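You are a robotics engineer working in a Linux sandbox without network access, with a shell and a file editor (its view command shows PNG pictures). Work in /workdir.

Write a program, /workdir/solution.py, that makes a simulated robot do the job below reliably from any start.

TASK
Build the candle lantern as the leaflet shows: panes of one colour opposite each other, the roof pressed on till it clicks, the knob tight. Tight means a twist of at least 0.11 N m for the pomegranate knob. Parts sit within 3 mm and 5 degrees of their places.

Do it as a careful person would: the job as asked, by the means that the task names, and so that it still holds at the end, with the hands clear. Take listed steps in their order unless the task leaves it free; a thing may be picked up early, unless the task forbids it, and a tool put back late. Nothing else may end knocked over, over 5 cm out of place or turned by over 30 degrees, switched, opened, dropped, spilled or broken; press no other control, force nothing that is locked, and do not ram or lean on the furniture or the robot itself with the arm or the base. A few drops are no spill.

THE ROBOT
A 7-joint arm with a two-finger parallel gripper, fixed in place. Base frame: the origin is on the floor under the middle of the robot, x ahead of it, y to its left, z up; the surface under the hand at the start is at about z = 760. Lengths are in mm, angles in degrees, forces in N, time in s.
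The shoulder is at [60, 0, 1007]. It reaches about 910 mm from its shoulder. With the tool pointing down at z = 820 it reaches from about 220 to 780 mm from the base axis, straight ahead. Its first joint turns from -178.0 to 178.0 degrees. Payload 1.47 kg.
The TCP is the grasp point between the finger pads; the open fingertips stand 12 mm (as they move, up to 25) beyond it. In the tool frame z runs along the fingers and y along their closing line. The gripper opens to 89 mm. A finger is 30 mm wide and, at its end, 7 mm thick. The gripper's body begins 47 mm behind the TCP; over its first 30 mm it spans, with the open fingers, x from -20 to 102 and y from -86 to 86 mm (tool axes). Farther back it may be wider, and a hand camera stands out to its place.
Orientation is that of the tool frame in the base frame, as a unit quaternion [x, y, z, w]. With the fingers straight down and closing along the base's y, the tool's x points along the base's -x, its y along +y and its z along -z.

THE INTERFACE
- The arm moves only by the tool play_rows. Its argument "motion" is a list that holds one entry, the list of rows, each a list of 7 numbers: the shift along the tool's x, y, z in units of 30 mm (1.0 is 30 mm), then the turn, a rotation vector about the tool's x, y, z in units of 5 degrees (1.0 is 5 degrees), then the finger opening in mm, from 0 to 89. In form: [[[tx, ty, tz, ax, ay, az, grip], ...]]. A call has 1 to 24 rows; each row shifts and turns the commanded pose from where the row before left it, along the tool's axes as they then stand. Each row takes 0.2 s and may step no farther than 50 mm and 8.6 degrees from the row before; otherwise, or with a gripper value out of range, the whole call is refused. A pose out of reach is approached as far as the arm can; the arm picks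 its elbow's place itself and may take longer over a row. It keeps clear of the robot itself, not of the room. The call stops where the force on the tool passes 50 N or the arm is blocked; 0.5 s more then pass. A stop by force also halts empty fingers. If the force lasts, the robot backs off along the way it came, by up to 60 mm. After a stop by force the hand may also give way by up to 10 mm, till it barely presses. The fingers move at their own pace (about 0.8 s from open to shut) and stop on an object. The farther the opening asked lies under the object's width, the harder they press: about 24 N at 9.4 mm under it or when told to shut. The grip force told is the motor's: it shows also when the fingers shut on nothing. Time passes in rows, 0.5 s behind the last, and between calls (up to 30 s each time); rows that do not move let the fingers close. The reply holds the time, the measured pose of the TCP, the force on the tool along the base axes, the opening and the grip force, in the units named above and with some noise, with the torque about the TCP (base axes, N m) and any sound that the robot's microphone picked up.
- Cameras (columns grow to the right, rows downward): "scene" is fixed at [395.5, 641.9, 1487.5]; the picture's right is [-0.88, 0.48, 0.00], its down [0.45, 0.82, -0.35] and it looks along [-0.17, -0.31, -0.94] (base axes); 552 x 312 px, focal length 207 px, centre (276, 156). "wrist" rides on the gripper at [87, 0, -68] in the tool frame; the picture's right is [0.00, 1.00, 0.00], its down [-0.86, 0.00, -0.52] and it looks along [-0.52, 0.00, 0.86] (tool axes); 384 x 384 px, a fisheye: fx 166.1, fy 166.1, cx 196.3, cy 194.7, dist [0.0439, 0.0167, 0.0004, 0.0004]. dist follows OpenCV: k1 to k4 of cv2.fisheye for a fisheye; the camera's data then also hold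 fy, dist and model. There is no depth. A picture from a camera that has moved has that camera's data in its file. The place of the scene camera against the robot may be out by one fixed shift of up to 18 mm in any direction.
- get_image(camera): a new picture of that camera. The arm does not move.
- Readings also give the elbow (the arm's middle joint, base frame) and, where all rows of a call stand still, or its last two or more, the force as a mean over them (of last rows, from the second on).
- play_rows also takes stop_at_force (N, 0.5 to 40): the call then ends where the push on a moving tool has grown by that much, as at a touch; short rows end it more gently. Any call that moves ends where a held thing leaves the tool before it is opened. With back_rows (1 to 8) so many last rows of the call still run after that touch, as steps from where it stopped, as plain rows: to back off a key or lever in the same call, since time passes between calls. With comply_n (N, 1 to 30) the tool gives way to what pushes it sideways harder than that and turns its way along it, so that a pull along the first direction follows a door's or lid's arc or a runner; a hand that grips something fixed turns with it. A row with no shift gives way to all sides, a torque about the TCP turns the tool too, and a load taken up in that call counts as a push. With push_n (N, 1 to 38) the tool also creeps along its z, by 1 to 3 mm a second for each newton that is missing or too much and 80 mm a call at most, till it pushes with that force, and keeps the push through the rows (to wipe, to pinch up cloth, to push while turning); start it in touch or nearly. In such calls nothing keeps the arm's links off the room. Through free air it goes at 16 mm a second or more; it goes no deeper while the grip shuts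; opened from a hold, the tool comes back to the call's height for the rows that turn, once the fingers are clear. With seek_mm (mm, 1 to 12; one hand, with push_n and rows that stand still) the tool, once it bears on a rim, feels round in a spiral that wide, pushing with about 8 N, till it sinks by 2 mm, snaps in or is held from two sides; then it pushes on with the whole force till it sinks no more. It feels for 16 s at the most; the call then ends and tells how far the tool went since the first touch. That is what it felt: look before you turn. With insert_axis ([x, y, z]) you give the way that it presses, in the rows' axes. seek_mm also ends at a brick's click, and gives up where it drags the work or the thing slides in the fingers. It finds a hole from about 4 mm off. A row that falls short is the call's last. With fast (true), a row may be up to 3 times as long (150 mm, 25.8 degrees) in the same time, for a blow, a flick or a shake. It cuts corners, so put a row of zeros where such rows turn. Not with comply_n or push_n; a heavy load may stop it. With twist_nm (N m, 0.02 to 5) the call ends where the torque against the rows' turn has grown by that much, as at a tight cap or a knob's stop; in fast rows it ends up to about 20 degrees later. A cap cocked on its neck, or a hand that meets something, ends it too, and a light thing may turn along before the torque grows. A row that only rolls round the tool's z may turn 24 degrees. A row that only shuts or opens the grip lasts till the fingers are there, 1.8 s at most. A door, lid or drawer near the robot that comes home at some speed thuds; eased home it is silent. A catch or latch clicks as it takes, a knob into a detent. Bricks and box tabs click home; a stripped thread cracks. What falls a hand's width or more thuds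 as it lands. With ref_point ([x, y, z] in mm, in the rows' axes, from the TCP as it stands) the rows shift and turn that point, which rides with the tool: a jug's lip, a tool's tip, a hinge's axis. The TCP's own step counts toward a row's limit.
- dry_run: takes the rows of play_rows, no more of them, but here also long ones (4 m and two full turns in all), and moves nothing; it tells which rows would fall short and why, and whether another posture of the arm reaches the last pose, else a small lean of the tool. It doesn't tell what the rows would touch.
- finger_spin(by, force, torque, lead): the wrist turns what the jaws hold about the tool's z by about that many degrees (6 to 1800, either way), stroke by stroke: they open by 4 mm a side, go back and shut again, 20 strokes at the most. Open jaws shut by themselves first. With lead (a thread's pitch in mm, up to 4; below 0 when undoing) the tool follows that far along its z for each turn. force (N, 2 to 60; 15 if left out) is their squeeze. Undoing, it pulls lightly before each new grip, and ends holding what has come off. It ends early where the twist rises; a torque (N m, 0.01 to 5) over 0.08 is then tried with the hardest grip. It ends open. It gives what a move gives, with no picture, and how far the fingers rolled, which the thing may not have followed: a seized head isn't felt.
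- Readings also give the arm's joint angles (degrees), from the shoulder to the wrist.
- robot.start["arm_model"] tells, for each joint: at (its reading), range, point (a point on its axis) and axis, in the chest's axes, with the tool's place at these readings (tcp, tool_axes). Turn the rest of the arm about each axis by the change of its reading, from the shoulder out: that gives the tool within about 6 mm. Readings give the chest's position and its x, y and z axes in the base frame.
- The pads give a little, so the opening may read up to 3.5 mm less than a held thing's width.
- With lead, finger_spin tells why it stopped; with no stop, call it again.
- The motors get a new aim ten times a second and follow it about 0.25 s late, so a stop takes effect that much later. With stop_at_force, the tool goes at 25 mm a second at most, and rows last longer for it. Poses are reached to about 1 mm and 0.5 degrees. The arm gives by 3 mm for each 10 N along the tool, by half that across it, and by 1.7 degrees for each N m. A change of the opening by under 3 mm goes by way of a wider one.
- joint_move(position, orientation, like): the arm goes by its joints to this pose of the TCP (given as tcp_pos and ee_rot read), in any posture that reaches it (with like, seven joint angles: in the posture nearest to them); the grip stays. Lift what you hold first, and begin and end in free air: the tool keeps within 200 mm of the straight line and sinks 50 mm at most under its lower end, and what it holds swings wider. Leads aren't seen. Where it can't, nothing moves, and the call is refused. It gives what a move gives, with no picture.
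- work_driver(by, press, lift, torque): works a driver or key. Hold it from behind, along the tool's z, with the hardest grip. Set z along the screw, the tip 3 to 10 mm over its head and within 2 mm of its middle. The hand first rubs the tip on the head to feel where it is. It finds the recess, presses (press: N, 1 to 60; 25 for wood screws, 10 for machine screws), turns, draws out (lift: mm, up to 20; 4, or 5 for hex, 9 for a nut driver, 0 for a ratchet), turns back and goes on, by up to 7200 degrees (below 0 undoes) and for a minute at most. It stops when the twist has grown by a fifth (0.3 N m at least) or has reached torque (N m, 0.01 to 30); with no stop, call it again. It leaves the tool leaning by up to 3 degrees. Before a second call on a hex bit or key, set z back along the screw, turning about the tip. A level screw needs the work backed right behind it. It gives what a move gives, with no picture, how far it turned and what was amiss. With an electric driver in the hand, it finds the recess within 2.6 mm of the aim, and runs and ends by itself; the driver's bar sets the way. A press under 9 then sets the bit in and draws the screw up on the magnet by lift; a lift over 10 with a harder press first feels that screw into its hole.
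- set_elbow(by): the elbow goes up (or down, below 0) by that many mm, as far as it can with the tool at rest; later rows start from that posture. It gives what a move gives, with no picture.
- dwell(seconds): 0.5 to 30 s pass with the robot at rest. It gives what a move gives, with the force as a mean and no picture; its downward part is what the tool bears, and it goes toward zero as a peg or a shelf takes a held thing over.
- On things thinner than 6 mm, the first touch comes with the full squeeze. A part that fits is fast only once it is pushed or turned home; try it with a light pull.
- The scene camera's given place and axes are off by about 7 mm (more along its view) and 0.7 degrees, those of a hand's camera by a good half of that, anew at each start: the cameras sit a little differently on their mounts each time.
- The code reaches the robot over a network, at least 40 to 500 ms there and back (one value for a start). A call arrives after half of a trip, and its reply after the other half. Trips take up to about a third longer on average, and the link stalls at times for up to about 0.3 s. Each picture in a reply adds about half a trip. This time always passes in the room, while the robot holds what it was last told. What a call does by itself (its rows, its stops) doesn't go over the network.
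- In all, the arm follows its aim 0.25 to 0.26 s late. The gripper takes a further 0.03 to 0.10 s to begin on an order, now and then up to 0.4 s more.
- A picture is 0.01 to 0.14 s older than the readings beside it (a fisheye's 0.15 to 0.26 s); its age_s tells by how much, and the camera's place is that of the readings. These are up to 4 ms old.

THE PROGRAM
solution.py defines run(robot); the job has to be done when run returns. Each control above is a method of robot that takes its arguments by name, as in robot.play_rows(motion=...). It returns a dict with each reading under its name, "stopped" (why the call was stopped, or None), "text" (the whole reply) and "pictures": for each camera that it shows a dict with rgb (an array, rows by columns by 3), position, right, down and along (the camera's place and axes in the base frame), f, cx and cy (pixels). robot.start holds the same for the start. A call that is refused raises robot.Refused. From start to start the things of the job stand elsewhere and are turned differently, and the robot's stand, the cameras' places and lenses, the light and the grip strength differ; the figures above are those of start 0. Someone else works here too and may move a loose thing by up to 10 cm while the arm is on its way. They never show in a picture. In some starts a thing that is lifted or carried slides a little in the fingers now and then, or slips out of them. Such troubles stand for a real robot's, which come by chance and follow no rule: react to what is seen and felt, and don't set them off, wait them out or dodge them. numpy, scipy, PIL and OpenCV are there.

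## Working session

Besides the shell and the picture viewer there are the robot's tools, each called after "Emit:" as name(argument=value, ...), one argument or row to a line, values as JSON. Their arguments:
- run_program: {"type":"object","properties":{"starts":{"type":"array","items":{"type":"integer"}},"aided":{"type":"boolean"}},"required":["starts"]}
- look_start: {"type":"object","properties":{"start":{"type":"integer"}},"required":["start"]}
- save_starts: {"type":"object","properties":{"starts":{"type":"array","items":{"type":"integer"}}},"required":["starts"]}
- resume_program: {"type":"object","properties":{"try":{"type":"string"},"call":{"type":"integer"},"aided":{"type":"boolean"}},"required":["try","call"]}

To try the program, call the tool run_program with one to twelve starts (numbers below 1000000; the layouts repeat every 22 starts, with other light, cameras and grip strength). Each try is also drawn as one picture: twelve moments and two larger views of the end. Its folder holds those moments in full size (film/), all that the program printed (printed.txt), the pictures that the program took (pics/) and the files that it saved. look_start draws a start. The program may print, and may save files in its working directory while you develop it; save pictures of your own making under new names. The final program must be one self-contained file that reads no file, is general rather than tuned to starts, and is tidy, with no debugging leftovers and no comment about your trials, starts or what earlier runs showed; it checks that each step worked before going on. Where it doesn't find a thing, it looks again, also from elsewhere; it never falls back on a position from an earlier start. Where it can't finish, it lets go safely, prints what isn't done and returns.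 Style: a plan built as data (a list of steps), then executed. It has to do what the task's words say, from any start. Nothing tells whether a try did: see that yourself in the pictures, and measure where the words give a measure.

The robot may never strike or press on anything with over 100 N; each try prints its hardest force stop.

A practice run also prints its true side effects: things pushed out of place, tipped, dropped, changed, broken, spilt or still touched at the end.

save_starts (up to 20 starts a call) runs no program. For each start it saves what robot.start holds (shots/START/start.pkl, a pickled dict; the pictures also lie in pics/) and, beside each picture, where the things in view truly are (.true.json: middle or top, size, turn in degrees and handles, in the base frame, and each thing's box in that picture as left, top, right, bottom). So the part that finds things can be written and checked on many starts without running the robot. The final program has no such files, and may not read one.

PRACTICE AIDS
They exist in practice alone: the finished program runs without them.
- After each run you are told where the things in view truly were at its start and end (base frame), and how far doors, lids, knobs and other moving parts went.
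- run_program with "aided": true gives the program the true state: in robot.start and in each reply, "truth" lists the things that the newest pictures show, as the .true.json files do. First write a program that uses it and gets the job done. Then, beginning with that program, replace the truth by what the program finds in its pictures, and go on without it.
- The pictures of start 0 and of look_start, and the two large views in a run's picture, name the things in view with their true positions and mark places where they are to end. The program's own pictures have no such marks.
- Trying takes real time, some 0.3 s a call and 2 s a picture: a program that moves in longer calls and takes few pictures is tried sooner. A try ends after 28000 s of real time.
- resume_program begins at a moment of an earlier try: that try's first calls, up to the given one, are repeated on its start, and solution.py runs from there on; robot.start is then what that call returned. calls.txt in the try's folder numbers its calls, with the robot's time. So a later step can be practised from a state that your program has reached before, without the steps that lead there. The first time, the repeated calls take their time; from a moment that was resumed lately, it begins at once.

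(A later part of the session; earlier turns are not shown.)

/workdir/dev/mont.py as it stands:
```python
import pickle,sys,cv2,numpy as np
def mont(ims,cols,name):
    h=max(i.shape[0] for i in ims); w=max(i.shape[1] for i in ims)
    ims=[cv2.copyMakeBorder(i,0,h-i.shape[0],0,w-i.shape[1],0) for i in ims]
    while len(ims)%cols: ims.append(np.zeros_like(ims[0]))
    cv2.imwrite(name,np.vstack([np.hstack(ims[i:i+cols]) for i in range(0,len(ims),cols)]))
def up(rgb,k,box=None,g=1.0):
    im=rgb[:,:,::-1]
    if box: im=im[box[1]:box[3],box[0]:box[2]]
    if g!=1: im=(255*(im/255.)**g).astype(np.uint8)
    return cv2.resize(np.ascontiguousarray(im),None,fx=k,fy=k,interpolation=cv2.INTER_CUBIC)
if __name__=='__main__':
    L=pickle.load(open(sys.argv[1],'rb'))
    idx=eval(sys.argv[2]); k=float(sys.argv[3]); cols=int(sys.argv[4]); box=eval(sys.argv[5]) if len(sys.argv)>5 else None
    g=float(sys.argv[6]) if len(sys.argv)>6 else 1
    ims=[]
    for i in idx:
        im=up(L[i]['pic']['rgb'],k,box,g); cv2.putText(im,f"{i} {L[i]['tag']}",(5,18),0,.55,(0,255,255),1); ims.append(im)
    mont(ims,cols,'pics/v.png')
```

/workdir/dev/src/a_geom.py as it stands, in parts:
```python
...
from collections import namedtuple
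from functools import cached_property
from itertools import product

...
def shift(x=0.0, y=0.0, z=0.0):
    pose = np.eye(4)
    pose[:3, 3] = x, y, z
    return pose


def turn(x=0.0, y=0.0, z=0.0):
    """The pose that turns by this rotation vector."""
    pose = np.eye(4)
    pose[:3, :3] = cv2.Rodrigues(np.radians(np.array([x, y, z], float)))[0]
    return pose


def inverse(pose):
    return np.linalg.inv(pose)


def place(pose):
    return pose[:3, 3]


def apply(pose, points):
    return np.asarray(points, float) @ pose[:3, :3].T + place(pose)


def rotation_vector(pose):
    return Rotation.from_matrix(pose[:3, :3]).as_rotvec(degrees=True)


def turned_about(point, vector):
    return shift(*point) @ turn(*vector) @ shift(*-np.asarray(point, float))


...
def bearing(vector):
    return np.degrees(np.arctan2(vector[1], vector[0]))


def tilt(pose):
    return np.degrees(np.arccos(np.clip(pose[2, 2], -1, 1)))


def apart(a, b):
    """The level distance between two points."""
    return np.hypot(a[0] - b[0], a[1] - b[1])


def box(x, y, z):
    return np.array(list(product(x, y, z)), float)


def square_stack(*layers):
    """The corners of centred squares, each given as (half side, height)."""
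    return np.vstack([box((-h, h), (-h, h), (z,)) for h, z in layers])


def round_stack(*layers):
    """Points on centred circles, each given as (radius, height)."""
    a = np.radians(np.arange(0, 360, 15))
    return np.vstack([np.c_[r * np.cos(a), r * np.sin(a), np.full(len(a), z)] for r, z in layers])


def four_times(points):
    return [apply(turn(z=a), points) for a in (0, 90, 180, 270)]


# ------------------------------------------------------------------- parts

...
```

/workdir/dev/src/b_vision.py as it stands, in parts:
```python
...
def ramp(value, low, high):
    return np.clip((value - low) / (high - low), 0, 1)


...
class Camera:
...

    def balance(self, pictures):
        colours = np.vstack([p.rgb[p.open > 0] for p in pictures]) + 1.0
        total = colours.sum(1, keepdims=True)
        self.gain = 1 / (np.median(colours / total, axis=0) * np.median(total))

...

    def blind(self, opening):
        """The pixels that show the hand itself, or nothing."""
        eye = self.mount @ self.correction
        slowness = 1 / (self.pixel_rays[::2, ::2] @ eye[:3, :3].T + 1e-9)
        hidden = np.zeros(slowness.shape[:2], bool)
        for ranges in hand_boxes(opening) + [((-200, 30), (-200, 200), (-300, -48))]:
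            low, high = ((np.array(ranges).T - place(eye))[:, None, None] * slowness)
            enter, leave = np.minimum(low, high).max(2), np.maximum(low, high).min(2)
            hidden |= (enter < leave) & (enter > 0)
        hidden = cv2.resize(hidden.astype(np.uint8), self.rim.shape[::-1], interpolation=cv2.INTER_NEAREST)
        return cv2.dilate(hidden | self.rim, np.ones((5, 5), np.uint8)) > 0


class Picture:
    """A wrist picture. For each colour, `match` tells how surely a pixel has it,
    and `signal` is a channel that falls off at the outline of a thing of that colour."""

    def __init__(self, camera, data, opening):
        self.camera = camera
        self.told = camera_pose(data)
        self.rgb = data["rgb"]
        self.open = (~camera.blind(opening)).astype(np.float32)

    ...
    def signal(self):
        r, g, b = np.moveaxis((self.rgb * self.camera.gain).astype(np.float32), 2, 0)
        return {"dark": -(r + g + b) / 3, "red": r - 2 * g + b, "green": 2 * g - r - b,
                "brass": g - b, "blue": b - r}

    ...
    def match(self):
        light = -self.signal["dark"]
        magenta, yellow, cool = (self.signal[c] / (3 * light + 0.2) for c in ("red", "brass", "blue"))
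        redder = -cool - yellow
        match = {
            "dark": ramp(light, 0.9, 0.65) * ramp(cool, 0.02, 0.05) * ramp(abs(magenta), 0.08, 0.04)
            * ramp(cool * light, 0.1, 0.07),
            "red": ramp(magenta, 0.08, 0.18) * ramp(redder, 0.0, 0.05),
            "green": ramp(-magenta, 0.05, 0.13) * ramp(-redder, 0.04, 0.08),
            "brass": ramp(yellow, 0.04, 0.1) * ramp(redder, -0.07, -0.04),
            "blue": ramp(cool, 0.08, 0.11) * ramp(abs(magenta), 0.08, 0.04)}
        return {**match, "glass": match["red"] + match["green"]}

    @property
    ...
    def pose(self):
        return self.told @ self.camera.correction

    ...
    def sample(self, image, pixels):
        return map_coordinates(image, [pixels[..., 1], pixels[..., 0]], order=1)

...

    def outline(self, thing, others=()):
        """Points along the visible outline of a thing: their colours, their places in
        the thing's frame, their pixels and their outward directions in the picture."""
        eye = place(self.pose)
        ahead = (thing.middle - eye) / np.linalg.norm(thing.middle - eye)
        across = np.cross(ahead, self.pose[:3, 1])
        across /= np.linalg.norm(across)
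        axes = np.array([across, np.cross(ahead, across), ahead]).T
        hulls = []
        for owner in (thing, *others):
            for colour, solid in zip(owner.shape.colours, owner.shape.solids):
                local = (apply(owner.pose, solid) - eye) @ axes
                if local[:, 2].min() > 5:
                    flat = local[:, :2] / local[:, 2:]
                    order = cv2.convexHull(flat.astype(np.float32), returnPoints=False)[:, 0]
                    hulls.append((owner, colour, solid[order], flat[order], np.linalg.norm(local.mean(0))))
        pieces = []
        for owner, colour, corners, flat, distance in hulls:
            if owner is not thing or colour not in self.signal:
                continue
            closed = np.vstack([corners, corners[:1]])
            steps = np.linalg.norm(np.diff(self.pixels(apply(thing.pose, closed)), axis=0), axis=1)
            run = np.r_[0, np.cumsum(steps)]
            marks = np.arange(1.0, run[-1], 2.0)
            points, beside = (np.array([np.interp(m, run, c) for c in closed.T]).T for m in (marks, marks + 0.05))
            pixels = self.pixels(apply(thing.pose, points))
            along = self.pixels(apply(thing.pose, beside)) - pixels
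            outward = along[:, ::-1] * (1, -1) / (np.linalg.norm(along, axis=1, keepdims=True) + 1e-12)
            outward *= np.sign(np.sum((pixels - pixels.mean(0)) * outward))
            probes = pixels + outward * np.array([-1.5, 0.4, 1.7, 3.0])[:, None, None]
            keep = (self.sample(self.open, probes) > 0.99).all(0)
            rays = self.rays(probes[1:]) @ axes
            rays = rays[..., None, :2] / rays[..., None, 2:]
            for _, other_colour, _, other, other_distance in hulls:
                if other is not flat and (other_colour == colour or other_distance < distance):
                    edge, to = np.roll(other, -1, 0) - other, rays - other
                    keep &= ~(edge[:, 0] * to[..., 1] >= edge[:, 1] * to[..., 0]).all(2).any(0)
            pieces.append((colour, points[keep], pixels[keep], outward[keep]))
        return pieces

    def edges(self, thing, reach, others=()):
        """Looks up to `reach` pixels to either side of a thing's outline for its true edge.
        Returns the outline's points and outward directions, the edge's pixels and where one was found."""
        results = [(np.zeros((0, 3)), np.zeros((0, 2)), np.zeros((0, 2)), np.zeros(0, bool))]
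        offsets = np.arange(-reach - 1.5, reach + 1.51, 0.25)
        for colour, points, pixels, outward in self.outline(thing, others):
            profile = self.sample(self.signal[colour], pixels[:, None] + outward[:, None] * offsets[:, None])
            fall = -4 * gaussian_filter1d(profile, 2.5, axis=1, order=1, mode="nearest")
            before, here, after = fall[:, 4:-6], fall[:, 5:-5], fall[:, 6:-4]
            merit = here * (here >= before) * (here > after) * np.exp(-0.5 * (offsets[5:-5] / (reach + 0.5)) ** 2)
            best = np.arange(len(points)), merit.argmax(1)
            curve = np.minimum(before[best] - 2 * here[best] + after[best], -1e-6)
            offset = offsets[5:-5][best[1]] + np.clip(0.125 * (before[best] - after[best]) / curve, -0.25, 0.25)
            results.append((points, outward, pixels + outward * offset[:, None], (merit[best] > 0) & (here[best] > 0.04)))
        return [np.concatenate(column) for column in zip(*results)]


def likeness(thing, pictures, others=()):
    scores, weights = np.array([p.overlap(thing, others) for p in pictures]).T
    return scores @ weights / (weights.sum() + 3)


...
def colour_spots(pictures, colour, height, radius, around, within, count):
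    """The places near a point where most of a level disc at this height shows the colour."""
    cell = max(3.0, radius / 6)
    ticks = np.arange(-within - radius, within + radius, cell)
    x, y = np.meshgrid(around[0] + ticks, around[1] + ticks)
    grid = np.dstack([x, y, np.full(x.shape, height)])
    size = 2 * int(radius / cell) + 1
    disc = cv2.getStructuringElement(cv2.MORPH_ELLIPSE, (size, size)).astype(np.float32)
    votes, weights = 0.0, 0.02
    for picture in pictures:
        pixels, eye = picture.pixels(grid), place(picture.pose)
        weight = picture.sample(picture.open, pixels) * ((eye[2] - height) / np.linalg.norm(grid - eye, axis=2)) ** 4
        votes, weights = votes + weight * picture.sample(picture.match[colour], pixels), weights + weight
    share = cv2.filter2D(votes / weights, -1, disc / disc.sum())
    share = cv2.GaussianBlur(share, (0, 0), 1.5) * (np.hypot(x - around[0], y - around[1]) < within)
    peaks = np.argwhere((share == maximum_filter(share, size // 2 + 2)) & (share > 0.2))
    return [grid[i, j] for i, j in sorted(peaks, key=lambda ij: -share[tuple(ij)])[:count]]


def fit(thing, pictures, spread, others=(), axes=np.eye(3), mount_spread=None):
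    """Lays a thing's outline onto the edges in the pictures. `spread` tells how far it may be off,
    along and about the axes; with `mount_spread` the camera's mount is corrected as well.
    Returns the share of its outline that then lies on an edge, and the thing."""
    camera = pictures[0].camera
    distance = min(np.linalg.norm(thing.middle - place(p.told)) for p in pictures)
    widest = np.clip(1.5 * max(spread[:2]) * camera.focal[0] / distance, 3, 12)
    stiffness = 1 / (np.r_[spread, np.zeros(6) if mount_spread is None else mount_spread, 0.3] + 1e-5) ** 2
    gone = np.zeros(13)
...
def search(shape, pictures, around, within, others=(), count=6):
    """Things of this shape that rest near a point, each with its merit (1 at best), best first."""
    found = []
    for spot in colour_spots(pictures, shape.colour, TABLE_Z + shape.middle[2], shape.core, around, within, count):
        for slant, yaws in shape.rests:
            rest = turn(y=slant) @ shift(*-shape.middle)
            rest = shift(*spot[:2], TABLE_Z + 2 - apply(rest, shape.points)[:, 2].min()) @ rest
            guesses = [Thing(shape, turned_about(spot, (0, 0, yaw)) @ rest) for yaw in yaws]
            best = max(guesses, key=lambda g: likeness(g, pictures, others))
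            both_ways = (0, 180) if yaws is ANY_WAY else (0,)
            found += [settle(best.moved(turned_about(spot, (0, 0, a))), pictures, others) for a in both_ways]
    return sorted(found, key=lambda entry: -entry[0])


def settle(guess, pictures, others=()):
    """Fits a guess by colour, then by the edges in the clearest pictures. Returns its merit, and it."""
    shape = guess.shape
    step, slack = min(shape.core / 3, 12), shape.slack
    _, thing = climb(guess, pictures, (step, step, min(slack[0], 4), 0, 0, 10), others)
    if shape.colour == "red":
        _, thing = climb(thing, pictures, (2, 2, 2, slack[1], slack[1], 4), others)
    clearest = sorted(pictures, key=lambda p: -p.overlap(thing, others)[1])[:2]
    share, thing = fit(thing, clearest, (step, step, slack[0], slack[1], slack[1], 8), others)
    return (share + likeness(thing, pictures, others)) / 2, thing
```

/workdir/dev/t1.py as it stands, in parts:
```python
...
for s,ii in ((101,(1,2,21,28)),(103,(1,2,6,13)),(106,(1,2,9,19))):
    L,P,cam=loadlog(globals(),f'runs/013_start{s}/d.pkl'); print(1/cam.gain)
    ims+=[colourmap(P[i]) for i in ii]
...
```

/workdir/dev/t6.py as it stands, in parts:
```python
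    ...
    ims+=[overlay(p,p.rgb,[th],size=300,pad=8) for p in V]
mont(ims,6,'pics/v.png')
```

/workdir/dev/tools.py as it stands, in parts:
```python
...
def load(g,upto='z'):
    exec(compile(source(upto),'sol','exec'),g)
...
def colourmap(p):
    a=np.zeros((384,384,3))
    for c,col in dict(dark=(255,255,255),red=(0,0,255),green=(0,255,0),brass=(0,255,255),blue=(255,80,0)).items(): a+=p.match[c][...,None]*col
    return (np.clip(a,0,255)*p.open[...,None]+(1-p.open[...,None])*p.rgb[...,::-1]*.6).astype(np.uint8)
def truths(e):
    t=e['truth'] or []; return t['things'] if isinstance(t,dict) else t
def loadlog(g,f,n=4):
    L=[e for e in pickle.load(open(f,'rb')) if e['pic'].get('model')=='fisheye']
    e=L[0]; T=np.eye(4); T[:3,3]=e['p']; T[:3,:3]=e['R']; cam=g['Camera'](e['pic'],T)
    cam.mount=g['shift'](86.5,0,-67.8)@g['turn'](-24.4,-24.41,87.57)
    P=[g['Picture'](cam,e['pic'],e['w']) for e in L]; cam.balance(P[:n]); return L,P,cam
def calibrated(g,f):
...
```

```bash
cd /workdir; python3 - <<'E'
s=open('dev/src/a_geom.py').read()
a=s.index('# ------------------------------------------------------------------- parts')
s=s[:a].replace("from functools import cached_property\n","from functools import cached_property, lru_cache\n")+'''# ------------------------------------------------------------------ shapes

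class Shape:
    """A rigid body as coloured convex solids."""

    def __init__(self, *solids):
        self.colours = [colour for colour, _ in solids]
        self.solids = [points for _, points in solids]
        self.points = np.vstack(self.solids)
        self.starts = np.cumsum([0] + [len(s) for s in self.solids])
        self.centres = np.array([s.mean(0) for s in self.solids])
        self.faces = [np.unique(ConvexHull(s).equations.round(5), axis=0) for s in self.solids]

    @cached_property
    def skin(self):
        """Points about 5 mm apart all over the surface."""
        clouds = [self.points]
        for solid, faces in zip(self.solids, self.faces):
            grid = box(*[np.linspace(a, b, int((b - a) / 5) + 2) for a, b in zip(solid.min(0), solid.max(0))])
            clouds.append(grid[abs((grid @ faces[:, :3].T + faces[:, 3]).max(1) + 1.5) < 2])
        return np.vstack(clouds)


class Part(Shape):
    """A shape that is looked for, with z up from the middle of its foot.

    A disc of radius `core` round its middle shows its main colour. `rests` lists the
    ways it can lie: each a slant, with the turns about the vertical that are worth trying.
    `slack` is how far its height and its slant may differ from these."""

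    def __init__(self, colour, middle, core, rests, slack, *solids):
        super().__init__(*solids)
        self.colour, self.core, self.rests, self.slack = colour, core, rests, slack
        self.middle = np.array([0.0, 0.0, middle])


class Thing(namedtuple("Thing", "shape pose")):
    """A shape at a pose."""

    @property
    def middle(self):
        return apply(self.pose, self.shape.middle)

    @property
    def points(self):
        return apply(self.pose, self.shape.points)

    def moved(self, motion):
        return Thing(self.shape, motion @ self.pose)

    def gap(self, points):
        """How near these points come to the thing."""
        local = apply(inverse(self.pose), points).T
        return min((f[:, :3] @ local + f[:, 3:]).max(0).min(initial=np.inf) for f in self.shape.faces)

    def depths(self, eye, rays):
        """For each solid, how far from the eye these rays enter it."""
        eye, rays = apply(inverse(self.pose), eye), rays @ self.pose[:3, :3]
        for faces in self.shape.faces:
            slope = rays @ faces[:, :3].T + 1e-12
            crossing = -(faces[:, :3] @ eye + faces[:, 3]) / slope
            enter, leave = np.where(slope < 0, crossing, 0).max(-1), np.where(slope > 0, crossing, np.inf).min(-1)
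            yield np.where(enter < leave, enter, np.inf)


TABLE_Z = 760.0
BOARD_HEIGHT, HOLDER_HEIGHT = 9.0, 18.0
FRAME_FLOOR, RING_TOP, POST_TOP, GROOVE_OFFSET = 14.0, 23.0, 119.0, 47.0
PANE_WIDTH, PANE_THICKNESS, PANE_HEIGHT = 84.0, 3.0, 104.0
CANDLE_WIDTH, CANDLE_HEIGHT = 40.0, 52.0
ROOF_LIP, CHIMNEY_FOOT, CHIMNEY_TOP, STUD_TOP, CHIMNEY_WIDTH = 9.0, 40.0, 59.3, 66.0, 36.0
KNOB_WIDTH, KNOB_WAIST = 30.0, 20.5

ROUND, SQUARE, OBLONG, ANY_WAY = [0], range(0, 90, 15), range(0, 180, 12), range(0, 360, 20)

FRAME = Part(
    "dark", FRAME_FLOOR, 60, [(0, SQUARE)], (1, 0.05),
    ("dark", square_stack((62.7, 6.5), (62.7, 11.7))),
    *[("dark", p) for p in four_times(box((37.9, 51.1), (42.9, 51.1), (11.7, POST_TOP)))],
    *[("dark", p) for p in four_times(box((42.9, 51.1), (37.9, 51.1), (11.7, POST_TOP)))],
    ("brass", round_stack((25, RING_TOP - 1), (25, RING_TOP))),
    ("dark", round_stack((21.3, RING_TOP), (21.3, RING_TOP + 0.1))))
ROOF = Part(
    "dark", 25, 50, [(0, SQUARE), (129, ANY_WAY)], (5, 4),
    ("dark", square_stack((60.2, 8.7), (60.2, 11.1), (18, CHIMNEY_FOOT))),
    ("dark", square_stack((17.8, CHIMNEY_FOOT), (17.8, CHIMNEY_TOP))),
    ("dark", square_stack((42, 0), (42, ROOF_LIP))),
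    ("brass", round_stack((4, CHIMNEY_TOP), (4, STUD_TOP))))
CANDLE = Part(
    "red", CANDLE_HEIGHT / 2, 16, [(0, ROUND), (90, ANY_WAY)], (5, 8),
    ("green", round_stack((20, 0), (20, 11))),
    (None, round_stack((20, 11), (20, 17))),
    ("red", round_stack((20, 17), (20, CANDLE_HEIGHT))))
KNOB = Part(
    "brass", KNOB_WAIST, 12, [(0, ROUND), (73, ANY_WAY)], (5, 1),
    ("brass", round_stack((8, 0), (8, 10))),
    ("brass", round_stack((8, 9.5), (12, 13), (14, 16.5), (15, KNOB_WAIST), (14.4, 24.5), (12.2, 30), (4, 34.4))),
    ("brass", round_stack((4, 34.4), (6, 40))))
GLASS = box((-PANE_WIDTH / 2, PANE_WIDTH / 2), (-PANE_THICKNESS / 2, PANE_THICKNESS / 2), (0, PANE_HEIGHT))
RED_PANE, GREEN_PANE = (
    Part(colour, PANE_HEIGHT / 2, 35, [(90, OBLONG)], (8, 8), (colour, GLASS)) for colour in ("red", "green"))
BOARD = Part("blue", 8, 90, [(0, OBLONG)], (1, 0.05), ("blue", box((-100, 100), (-130, 130), (7, BOARD_HEIGHT))))
SLOTS = [shift(0, y, BOARD_HEIGHT) for y in (-87, -29, 29, 87)]
HOLDERS = Shape(*[(None, apply(slot, box((-45, 45), (-8, 8), (0, HOLDER_HEIGHT)))) for slot in SLOTS])

FULL_OPENING = 89.0


def fingertip(opening):
    """How far the fingertips stand beyond the TCP: they swing on links 55 mm long."""
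    return np.sqrt(55 ** 2 - (opening / 2 - 9) ** 2) - 30.5


@lru_cache(None)
def hand(opening, with_wrist=True):
    """The fingers, their links and the palm in the tool frame, and the camera and wrist behind them."""
    tip, inner = fingertip(opening), opening / 2
    boxes = [((-21, 21), (-58, 58), (-75, -46))]
    for outer, z in ((7, (tip - 17, tip)), (13, (tip - 40, tip - 17)),
                     (22, (tip - 54, tip - 38)), (43, (-75, tip - 54))):
        boxes += [((-15, 15), (inner, inner + outer), z), ((-15, 15), (-inner - outer, -inner), z)]
    if with_wrist:
        boxes += [((-32, 32), (-64, 64), (-100, -75)), ((-42, 42), (-64, 64), (-150, -100)),
                  ((-70, -40), (-28, 28), (-165, -100)), ((74, 108), (-14, 14), (-98, -60)),
                  ((40, 90), (-8, 8), (-135, -90)), ((-50, 50), (-50, 50), (-200, -150)),
                  ((-85, 85), (-85, 85), (-290, -200))]
    else:
        boxes += [((-200, 30), (-200, 200), (-300, -48))]
    return Shape(*[(None, box(*ranges)) for ranges in boxes])
'''
open('dev/src/a_geom.py','w').write(s)

s=open('dev/src/b_vision.py').read()
a=s.index('    def blind(self'); b=s.index('class Picture:')
s=s[:a]+'''    def blind(self, opening):
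        """The pixels that show the hand itself, or nothing."""
        body = Thing(hand(round(opening), with_wrist=False), inverse(self.mount @ self.correction))
        hidden = np.min(list(body.depths(np.zeros(3), self.pixel_rays[::2, ::2])), axis=0) < np.inf
        hidden = cv2.resize(hidden.astype(np.uint8), self.rim.shape[::-1], interpolation=cv2.INTER_NEAREST)
        return cv2.dilate(hidden | self.rim, np.ones((5, 5), np.uint8)) > 0


'''+s[b:]
s=s.replace('''    def balance(self, pictures):''','''    def learn_mount(self, pictures):
        """Tells the mount from the readings' own offset: the one turns with the tool, the other does not."""
        sums = np.vstack([np.c_[p.reading[:3, :3], np.eye(3)] for p in pictures] + [0.3 * np.eye(6)[3:]])
        offsets = np.concatenate([place(p.told) - place(p.reading) for p in pictures] + [np.zeros(3)])
        turns = [rotation_vector(inverse(p.reading) @ p.told) for p in pictures]
        self.mount = shift(*np.linalg.lstsq(sums, offsets, rcond=None)[0][:3]) @ turn(*np.mean(turns, axis=0))

    def balance(self, pictures):''')
s=s.replace('''    def __init__(self, camera, data, opening):
        self.camera = camera
''','''    def __init__(self, camera, data, reading, opening):
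        self.camera, self.reading = camera, reading
''')
s=s.replace('''        match = {
            "dark": ramp(light''','''        return {
            "dark": ramp(light''').replace('''        return {**match, "glass": match["red"] + match["green"]}
''','')
a=s.index('    def outline(self'); b=s.index('    def edges(self')
s=s[:a]+'''    def outline(self, thing, others=()):
        """For each solid of a thing, its colour and points along its visible outline: their
        places in the thing's frame, their pixels and their outward directions in the picture."""
        eye = place(self.pose)
        ahead = (thing.middle - eye) / np.linalg.norm(thing.middle - eye)
        across = np.cross(ahead, self.pose[:3, 1])
        axes = np.array([across, np.cross(ahead, across), ahead]).T
        for index, (colour, solid) in enumerate(zip(thing.shape.colours, thing.shape.solids)):
            local = (apply(thing.pose, solid) - eye) @ axes
            if colour is None or local[:, 2].min() < 5:
                continue
            order = cv2.convexHull((local[:, :2] / local[:, 2:]).astype(np.float32), returnPoints=False)[:, 0]
            corners = solid[np.r_[order, order[0]]]
            steps = np.linalg.norm(np.diff(self.pixels(apply(thing.pose, corners)), axis=0), axis=1)
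            run = np.r_[0, np.cumsum(steps)]
            marks = np.arange(1.0, max(run[-1], 2), 2.0)
            points, beside = (np.array([np.interp(m, run, c) for c in corners.T]).T for m in (marks, marks + 0.05))
            pixels = self.pixels(apply(thing.pose, points))
            along = self.pixels(apply(thing.pose, beside)) - pixels
            outward = along[:, ::-1] * (1, -1) / (np.linalg.norm(along, axis=1, keepdims=True) + 1e-12)
            outward *= np.sign(np.sum((pixels - pixels.mean(0)) * outward))
            probes = pixels + outward * np.array([-1.5, 0.4, 1.7, 3.0])[:, None, None]
            keep = (self.sample(self.open, probes) > 0.99).all(0)
            rays, distance = self.rays(probes[1:]), np.linalg.norm(apply(thing.pose, points) - eye, axis=1)
            for owner in (thing, *others):
                for i, depth in enumerate(owner.depths(eye, rays)):
                    if owner is not thing or i != index:
                        keep &= (depth >= (np.inf if owner.shape.colours[i] == colour else distance - 1)).all(0)
            yield colour, points[keep], pixels[keep], outward[keep]

'''+s[b:]
a=s.index('    size = 2 * int(radius'); b=s.index('    votes, weights = 0.0')
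s=s[:a]+s[b:]
a=s.index('    share = cv2.filter2D'); b=s.index('def fit(')
s=s[:a]+'''    share, around_it = (cv2.GaussianBlur(votes / weights, (0, 0), k * radius / cell) for k in (0.55, 1.2))
    share = (share - 0.6 * around_it) * (np.hypot(x - around[0], y - around[1]) < within)
    peaks = np.argwhere((share == maximum_filter(share, int(radius / cell) + 2)) & (share > 0.1))
    return [grid[i, j] for i, j in sorted(peaks, key=lambda ij: -share[tuple(ij)])[:count]]


'''+s[b:]
s=s.replace("ticks = np.arange(-within - radius, within + radius, cell)","ticks = np.arange(-within - 2 * radius, within + 2 * radius, cell)")
s=s.replace("rest = turn(y=slant) @ shift(*-shape.middle)","rest = turn(x=slant) @ shift(*-shape.middle)")
open('dev/src/b_vision.py','w').write(s)
s=open('dev/tools.py').read()
s=s.replace("P=[g['Picture'](cam,e['pic'],e['w']) for e in L]; cam.balance(P[:n])","P=[g['Picture'](cam,e['pic'],np.vstack([np.c_[e['R'],e['p']],[0,0,0,1]]),e['w']) for e in L]; cam.balance(P[:n])")
open('dev/tools.py','w').write(s)
E
cat > dev/t4.py <<'E'
from tools import *; load(globals(),'b')
for f in sorted(glob.glob('runs/013*/d.pkl')):
    L,P,cam=loadlog(globals(),f); cam.learn_mount(P[:8]); print(f,place(cam.mount),rotation_vector(cam.mount))
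    T={}
    for e in L[:4]:
        for t in truths(e): T.setdefault(t['name'],[]).append(t)
    for n,sh in (('lantern frame',FRAME),('lantern roof',ROOF),('lantern roof board',BOARD)):
        t0=time.time(); r=search(sh,P[:4],(350,250),620); tr=T[n][0]
        print(f'  {n:18s} {time.time()-t0:.1f}s',tr['centre'],tr['yaw'],tr['tilt'],'|',*[f'{s:.2f} {np.round(t.middle)} y{bearing(t.pose[:3,0]):.0f} t{tilt(t.pose):.0f} ;' for s,t in r[:3]])
    for s,b in r[:2]:
        print('      ',[[round(float(likeness(Thing(p,b.pose@sl),P[:4])),2) for p in (RED_PANE,GREEN_PANE)] for sl in SLOTS])
E
python3 dev/t4.py
```

```text
runs/013_start101/d.pkl [ 86.56  -0.06 -67.94] [-24.35 -24.44  87.56]
  lantern frame      2.7s [297.0, 296.0, 819.0] -36.0 0 | 0.43 [583.  55. 772.] y39 t0 ; 0.41 [954. -44. 775.] y40 t0 ; 0.28 [-65.  78. 770.] y3 t0 ;
  lantern roof       3.2s [585.0, 51.0, 799.0] 128.0 5 | 0.82 [584.  54. 790.] y38 t6 ; 0.58 [579.  55. 795.] y39 t138 ; 0.51 [939. -33. 800.] y49 t126 ;
  lantern roof board 0.7s [520.0, 181.0, 764.0] -45.0 0 | 0.85 [519. 184. 768.] y135 t0 ; 0.15 [814. 219. 763.] y167 t0 ; 0.14 [193. 499. 763.] y149 t0 ;
       [[0.0, 0.0], [0.0, 0.0], [0.0, 0.0], [-0.01, -0.0]]
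       [[0.0, 0.0], [0.0, 0.0], [0.0, 0.0], [0.0, 0.0]]
runs/013_start102/d.pkl [ 86.63  -0.02 -67.28] [-24.47 -24.36  87.47]
  lantern frame      1.9s [349.0, 503.0, 819.0] 36.0 0 | 0.46 [217. 407. 769.] y45 t0 ; 0.30 [900. 101. 769.] y0 t0 ; 0.22 [ 352. -122.  772.] y91 t0 ;
  lantern roof       3.8s [216.0, 403.0, 793.0] -45.0 0 | 0.81 [217. 407. 779.] y45 t0 ; 0.61 [224. 405. 788.] y-134 t134 ; 0.54 [218. 406. 764.] y44 t136 ;
  lantern roof board 0.7s [441.0, 325.0, 764.0] -47.0 0 | 0.90 [445. 329. 762.] y133 t0 ; 0.17 [ 81. 704. 763.] y105 t0 ; 0.16 [745. 361. 763.] y168 t0 ;
       [[-0.01, 0.0], [0.11, 0.0], [-0.0, -0.0], [0.0, 0.0]]
       [[0.11, 0.0], [0.0, 0.1], [0.0, 0.16], [0.19, -0.02]]
runs/013_start103/d.pkl [ 86.62  -0.12 -68.28] [-24.44 -24.36  87.45]
  lantern frame      2.0s [277.0, 365.0, 819.0] 50.0 0 | 0.36 [525. 268. 769.] y64 t0 ; 0.33 [959.  32. 770.] y53 t0 ; 0.26 [ 93. 142. 769.] y1 t0 ;
  lantern roof       3.7s [531.0, 263.0, 802.0] 154.0 0 | 0.80 [525. 265. 793.] y64 t2 ; 0.51 [510. 272. 810.] y69 t130 ; 0.43 [508. 271. 773.] y-108 t133 ;
  lantern roof board 1.1s [528.0, 262.0, 764.0] -48.0 0 | 0.50 [191. 619. 763.] y111 t0 ; 0.36 [522. 306. 762.] y43 t0 ; 0.25 [497. 223. 761.] y65 t0 ;
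       [[0.44, -0.05], [0.0, 0.43], [0.0, 0.47], [0.42, 0.0]]
       [[0.0, 0.0], [0.0, 0.0], [0.0, 0.0], [0.0, 0.0]]
runs/013_start104/d.pkl [ 86.49  -0.03 -67.88] [-24.35 -24.4   87.69]
  lantern frame      1.8s [417.0, 200.0, 819.0] -147.0 0 | 0.42 [481.  26. 768.] y65 t0 ; 0.28 [  1. -94. 772.] y61 t0 ; 0.26 [-46. 136. 768.] y-5 t0 ;
  lantern roof       3.0s [475.0, 16.0, 802.0] 66.0 0 | 0.70 [478.  20. 793.] y65 t0 ; 0.52 [483.  30. 787.] y-24 t123 ; 0.49 [483.  22. 773.] y156 t133 ;
  lantern roof board 0.7s [424.0, -18.0, 764.0] -87.0 0 | 0.28 [407. -29. 764.] y37 t0 ; 0.18 [445. 455. 763.] y150 t0 ; 0.15 [ 681. -226.  763.] y120 t0 ;
       [[0.0, 0.0], [0.0, 0.0], [0.0, 0.0], [0.08, 0.01]]
       [[-0.0, 0.0], [-0.01, 0.12], [-0.0, 0.2], [0.03, -0.0]]
runs/013_start105/d.pkl [ 86.65  -0.13 -67.94] [-24.4  -24.41  87.62]
  lantern frame      2.0s [499.0, 186.0, 819.0] -1.0 0 | 0.71 [504. 184. 769.] y0 t0 ; 0.44 [375. -26. 772.] y5 t0 ; 0.25 [100. 139. 766.] y3 t0 ;
  lantern roof       3.7s [374.0, -22.0, 802.0] 6.0 0 | 0.76 [376. -26. 785.] y95 t1 ; 0.59 [388. -18. 805.] y-82 t124 ; 0.39 [ 749. -164.  806.] y-54 t130 ;
  lantern roof board 0.9s [483.0, -75.0, 764.0] -93.0 0 | 0.75 [485. -80. 764.] y87 t0 ; 0.40 [426. 434. 760.] y-176 t0 ; 0.19 [ 630. -211.  761.] y73 t0 ;
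       [[0.0, 0.0], [0.0, 0.0], [0.0, 0.0], [0.0, 0.0]]
       [[0.0, -0.0], [-0.0, 0.0], [0.02, 0.1], [0.02, 0.01]]
runs/013_start106/d.pkl [ 86.64  -0.13 -67.64] [-24.35 -24.46  87.52]
  lantern frame      2.2s [404.0, 437.0, 819.0] -37.0 0 | 0.66 [399. 439. 767.] y53 t0 ; 0.40 [588.  80. 769.] y-1 t0 ; 0.27 [-61.  87. 770.] y14 t0 ;
  lantern roof       3.4s [590.0, 74.0, 800.0] 179.0 5 | 0.68 [590.  78. 777.] y-1 t5 ; 0.51 [579.  91. 789.] y-2 t128 ; 0.42 [ 348. -142.  795.] y-134 t130 ;
  lantern roof board 0.7s [542.0, 214.0, 764.0] -42.0 0 | 0.79 [542. 219. 761.] y138 t0 ; 0.19 [191. 571. 764.] y74 t0 ; 0.17 [860. 237. 762.] y158 t0 ;
       [[0.0, 0.0], [-0.0, 0.0], [-0.01, -0.0], [-0.0, -0.0]]
       [[-0.01, 0.0], [-0.0, 0.09], [-0.0, 0.11], [0.01, -0.0]]
```

```bash
cd /workdir; cat > dev/t8.py <<'E'
from tools import *; load(globals(),'b')
ims=[]
for s in (101,103,104):
    L,P,cam=loadlog(globals(),f'runs/013_start{s}/d.pkl')
    t=np.arange(-620,620,3.); x,y=np.meshgrid(350+t,250+t); grid=np.dstack([x,y,np.full(x.shape,774.)]); out=0; W=.02
    for p in P[:4]:
        u=p.pixels(grid); eye=place(p.pose); w=p.sample(p.open,u)*((eye[2]-774)/np.linalg.norm(grid-eye,axis=2))**4
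        cm=colourmap(p).astype(float); out=out+w[...,None]*np.dstack([p.sample(cm[...,i],u) for i in range(3)]); W=W+w
    im=(out/W[...,None]).astype(np.uint8).copy()
    for sh,col in ((FRAME,(0,0,255)),(BOARD,(0,255,0))):
        for i,sp in enumerate(colour_spots(P[:4],sh.colour,760+sh.middle[2],sh.core,(350,250),620,10)): cv2.putText(im,str(i),(int((sp[0]-350+620)/3)-4,int((sp[1]-250+620)/3)+4),0,.45,col,2)
    ims.append(cv2.resize(im,None,fx=1.4,fy=1.4))
mont(ims,3,'pics/v.png')
E
python3 dev/t8.py
```

```text
(no output)
```

View /workdir/pics/v.png

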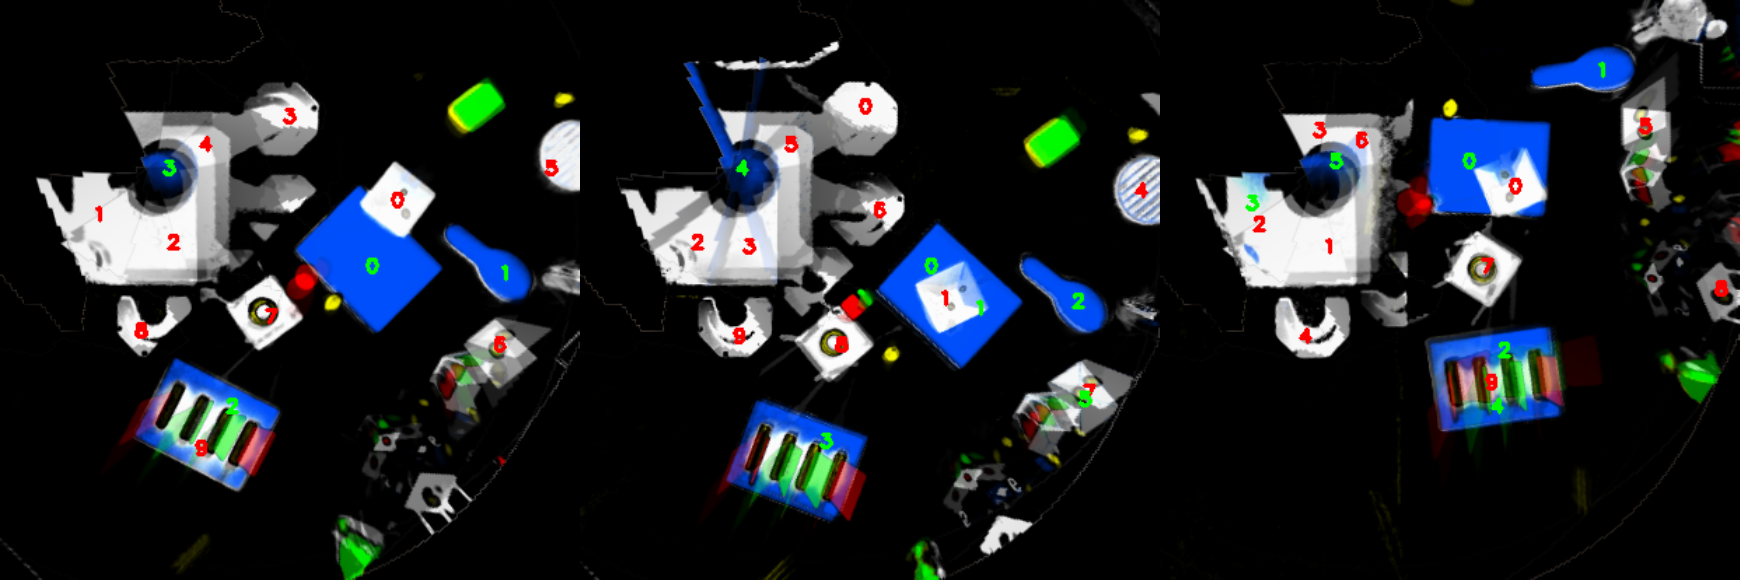

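```bash
cd /workdir; python3 - <<'E'
s=open('dev/src/a_geom.py').read()
s=s.replace('''BOARD = Part("blue", 8, 90, [(0, OBLONG)], (1, 0.05), ("blue", box((-100, 100), (-130, 130), (7, BOARD_HEIGHT))))
SLOTS = [shift(0, y, BOARD_HEIGHT) for y in (-87, -29, 29, 87)]
HOLDERS = Shape(*[(None, apply(slot, box((-45, 45), (-8, 8), (0, HOLDER_HEIGHT)))) for slot in SLOTS])
''','''BOARD = Part("blue", 8, 130, [(0, OBLONG)], (1, 0.05), ("blue", box((-100, 100), (-130, 130), (7, BOARD_HEIGHT))))
SLOTS = [shift(0, y, BOARD_HEIGHT) for y in (-87, -29, 29, 87)]
HOLDERS = Part(
    None, 18, 130, [], None,
    *[(None, apply(slot, box((-45, 45), (-8, 8), (0, HOLDER_HEIGHT)))) for slot in SLOTS])
RACK = Part(
    "blue", 8, 130, [(0, OBLONG)], (1, 0.05), ("blue", BOARD.points),
    *[(None, holder) for holder in HOLDERS.solids], *[(None, apply(slot, GLASS)) for slot in SLOTS])
''')
s=s.replace('''TABLE_Z = 760.0
''','''TABLE_Z = 760.0
SHOULDER = np.array([60.0, 0.0, 1007.0])
NEAREST, FARTHEST = 230.0, 840.0
''')
open('dev/src/a_geom.py','w').write(s)
s=open('dev/src/b_vision.py').read()
s=s.replace('''    share = (share - 0.6 * around_it) * (np.hypot(x - around[0], y - around[1]) < within)
    peaks = np.argwhere((share == maximum_filter(share, int(radius / cell) + 2)) & (share > 0.1))
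''','''    share -= 0.6 * around_it
    distance = apart((x, y), SHOULDER)
    allowed = (apart((x, y), around) < within) & (distance > NEAREST) & (distance < FARTHEST)
    peaks = np.argwhere((share == maximum_filter(share, int(radius / cell) + 2)) & (share > 0.08) & allowed)
''')
s=s.replace('''            best = max(guesses, key=lambda g: likeness(g, pictures, others))
            both_ways = (0, 180) if yaws is ANY_WAY else (0,)
            found += [settle(best.moved(turned_about(spot, (0, 0, a))), pictures, others) for a in both_ways]
''','''            best = np.argmax([likeness(guess, pictures, others) for guess in guesses])
            found += [settle(guesses[i], pictures, others) for i in {best, (best + len(yaws) // 2) % len(yaws)}]
''').replace("step, slack = min(shape.core / 3, 12), shape.slack","step, slack = shape.core / 4, shape.slack").replace("count=6","count=8")
open('dev/src/b_vision.py','w').write(s)
s=open('dev/t4.py').read()
s=s.replace("('lantern roof board',BOARD)):","('lantern candle',CANDLE),('pomegranate knob',KNOB),('lantern roof board',BOARD),('green glass pane',RACK)):").replace("r=search(sh,P[:4],(350,250),620);","r=search(sh,P[:4],SHOULDER,FARTHEST,[roof] if sh is BOARD else []); roof=r[0][1] if sh is ROOF else roof;").replace("for f in","roof=None\nfor f in").replace("r[:3]","r[:2]")
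open('dev/t4.py','w').write(s)
E
python3 dev/t4.py
```

```text
runs/013_start101/d.pkl [ 86.56  -0.06 -67.94] [-24.35 -24.44  87.56]
  lantern frame      4.9s [297.0, 296.0, 819.0] -36.0 0 | 0.64 [294. 298. 771.] y-36 t0 ; 0.64 [294. 298. 771.] y54 t0 ;
  lantern roof       5.9s [585.0, 51.0, 799.0] 128.0 5 | 0.82 [584.  54. 790.] y38 t6 ; 0.82 [584.  54. 790.] y38 t6 ;
  lantern candle     5.1s [386.0, 230.0, 786.0] 134.0 0 | 0.59 [384. 234. 788.] y1 t1 ; 0.47 [378. 228. 805.] y127 t92 ;
  pomegranate knob   3.2s [444.0, 274.0, 775.0] 18.0 73 | 0.65 [442. 277. 776.] y-124 t73 ; 0.59 [442. 276. 776.] y40 t73 ;
  lantern roof board 0.8s [520.0, 181.0, 764.0] -45.0 0 | 0.93 [519. 184. 768.] y135 t0 ; 0.50 [172. 537. 765.] y117 t0 ;
  green glass pane   0.9s [149.0, 522.0, 821.0] -63.0 0 | 0.83 [519. 183. 767.] y135 t0 ; 0.61 [172. 537. 766.] y117 t0 ;
       [[0.0, 0.0], [0.0, 0.0], [0.0, 0.0], [-0.01, -0.0]]
       [[0.38, 0.0], [0.0, 0.33], [0.0, 0.36], [0.44, -0.0]]
runs/013_start102/d.pkl [ 86.63  -0.02 -67.28] [-24.47 -24.36  87.47]
  lantern frame      5.8s [349.0, 503.0, 819.0] 36.0 0 | 0.62 [353. 507. 769.] y35 t0 ; 0.62 [353. 507. 769.] y35 t0 ;
  lantern roof       5.7s [216.0, 403.0, 793.0] -45.0 0 | 0.81 [217. 407. 779.] y45 t0 ; 0.81 [217. 407. 779.] y45 t0 ;
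  lantern candle     4.4s [438.0, 393.0, 795.0] -24.0 0 | 0.62 [446. 394. 793.] y-131 t13 ; 0.61 [443. 398. 790.] y10 t8 ;
  pomegranate knob   3.3s [479.0, 146.0, 780.0] -51.0 0 | 0.70 [484. 146. 777.] y5 t0 ; 0.52 [484. 146. 777.] y-146 t73 ;
  lantern roof board 0.9s [441.0, 325.0, 764.0] -47.0 0 | 0.90 [445. 329. 762.] y133 t0 ; 0.53 [403. 328. 763.] y43 t0 ;
  green glass pane   1.1s [39.0, 689.0, 821.0] -64.0 0 | 0.91 [445. 329. 762.] y133 t0 ; 0.90 [445. 329. 763.] y-47 t0 ;
       [[-0.01, 0.0], [0.11, 0.0], [-0.01, -0.0], [0.0, 0.0]]
       [[0.0, 0.0], [-0.0, -0.0], [0.11, 0.0], [-0.01, 0.0]]
runs/013_start103/d.pkl [ 86.62  -0.12 -68.28] [-24.44 -24.36  87.45]
  lantern frame      5.4s [277.0, 365.0, 819.0] 50.0 0 | 0.65 [274. 362. 767.] y51 t0 ; 0.60 [274. 362. 771.] y50 t0 ;
  lantern roof       5.8s [531.0, 263.0, 802.0] 154.0 0 | 0.80 [525. 265. 793.] y-26 t2 ; 0.80 [525. 265. 793.] y64 t2 ;
  lantern candle     4.8s [325.0, 282.0, 780.0] -130.0 90 | 0.81 [322. 281. 778.] y-130 t88 ; 0.50 [316. 286. 768.] y18 t3 ;
  pomegranate knob   3.4s [401.0, 389.0, 780.0] 95.0 0 | 0.75 [397. 386. 780.] y13 t0 ; 0.52 [396. 385. 780.] y-171 t73 ;
  lantern roof board 0.7s [528.0, 262.0, 764.0] -48.0 0 | 0.92 [522. 262. 768.] y133 t0 ; 0.56 [191. 619. 761.] y111 t0 ;
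  green glass pane   0.7s [170.0, 612.0, 821.0] -70.0 0 | 0.86 [522. 262. 768.] y133 t0 ; 0.70 [192. 620. 759.] y111 t0 ;
       [[0.0, 0.0], [0.0, 0.0], [0.0, 0.0], [0.0, 0.0]]
       [[0.44, -0.05], [0.0, 0.42], [0.0, 0.46], [0.43, 0.0]]
runs/013_start104/d.pkl [ 86.49  -0.03 -67.88] [-24.35 -24.4   87.69]
  lantern frame      4.8s [417.0, 200.0, 819.0] -147.0 0 | 0.56 [419. 206. 770.] y32 t0 ; 0.39 [477.  17. 768.] y66 t0 ;
  lantern roof       5.5s [475.0, 16.0, 802.0] 66.0 0 | 0.70 [478.  20. 793.] y-25 t0 ; 0.70 [478.  20. 793.] y65 t0 ;
  lantern candle     4.9s [296.0, 62.0, 795.0] 6.0 0 | 0.56 [295.  68. 791.] y-12 t3 ; 0.43 [295.  74. 799.] y-15 t70 ;
  pomegranate knob   3.2s [345.0, -144.0, 775.0] 50.0 74 | 0.65 [ 350. -139.  772.] y22 t73 ; 0.59 [ 354. -141.  782.] y11 t0 ;
  lantern roof board 1.0s [424.0, -18.0, 764.0] -87.0 0 | 0.74 [432. -14. 766.] y93 t0 ; 0.41 [451. 444. 764.] y82 t0 ;
  green glass pane   0.9s [416.0, 441.0, 821.0] -98.0 0 | 0.64 [432. -14. 765.] y93 t0 ; 0.57 [447. 444. 766.] y82 t0 ;
       [[0.0, 0.0], [0.0, 0.0], [0.0, 0.0], [-0.01, 0.0]]
       [[0.31, 0.09], [-0.02, 0.42], [0.04, 0.4], [0.49, -0.02]]
runs/013_start105/d.pkl [ 86.65  -0.13 -67.94] [-24.4  -24.41  87.62]
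  lantern frame      4.8s [499.0, 186.0, 819.0] -1.0 0 | 0.71 [504. 184. 770.] y0 t0 ; 0.70 [505. 184. 768.] y0 t0 ;
  lantern roof       5.8s [374.0, -22.0, 802.0] 6.0 0 | 0.76 [376. -26. 785.] y5 t1 ; 0.76 [376. -26. 785.] y95 t1 ;
  lantern candle     5.0s [293.0, -197.0, 786.0] -125.0 0 | 0.61 [ 289. -203.  772.] y16 t6 ; 0.54 [ 294. -204.  777.] y-98 t39 ;
  pomegranate knob   3.1s [372.0, 83.0, 780.0] 114.0 0 | 0.70 [378.  80. 781.] y-0 t0 ; 0.60 [ 504. -624.  782.] y176 t73 ;
  lantern roof board 1.0s [483.0, -75.0, 764.0] -93.0 0 | 0.86 [485. -80. 764.] y87 t0 ; 0.58 [456. 404. 761.] y94 t0 ;
  green glass pane   1.0s [422.0, 403.0, 821.0] -86.0 0 | 0.74 [485. -80. 764.] y87 t0 ; 0.72 [456. 404. 760.] y94 t0 ;
       [[0.0, 0.0], [0.0, 0.0], [0.0, 0.0], [0.0, 0.0]]
       [[0.39, 0.1], [-0.01, 0.5], [0.05, 0.32], [0.49, -0.01]]
runs/013_start106/d.pkl [ 86.64  -0.13 -67.64] [-24.35 -24.46  87.52]
  lantern frame      5.0s [404.0, 437.0, 819.0] -37.0 0 | 0.65 [399. 439. 767.] y-37 t0 ; 0.65 [399. 438. 768.] y53 t0 ;
  lantern roof       6.0s [590.0, 74.0, 800.0] 179.0 5 | 0.68 [590.  78. 776.] y89 t5 ; 0.67 [590.  78. 777.] y-1 t5 ;
  lantern candle     5.0s [459.0, 300.0, 790.0] 150.0 17 | 0.67 [459. 304. 786.] y-158 t23 ; 0.63 [458. 308. 777.] y-4 t20 ;
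  pomegranate knob   3.4s [322.0, 345.0, 780.0] 7.0 0 | 0.69 [319. 348. 775.] y-1 t0 ; 0.52 [320. 349. 777.] y-123 t73 ;
  lantern roof board 0.9s [542.0, 214.0, 764.0] -42.0 0 | 0.86 [542. 219. 761.] y138 t0 ; 0.60 [203. 599. 764.] y142 t0 ;
  green glass pane   1.0s [190.0, 574.0, 821.0] -38.0 0 | 0.82 [540. 218. 761.] y138 t0 ; 0.73 [203. 599. 764.] y142 t0 ;
       [[0.0, 0.0], [-0.0, 0.0], [-0.01, -0.0], [-0.0, -0.0]]
       [[0.64, -0.03], [-0.02, 0.54], [0.0, 0.42], [0.12, 0.0]]
```

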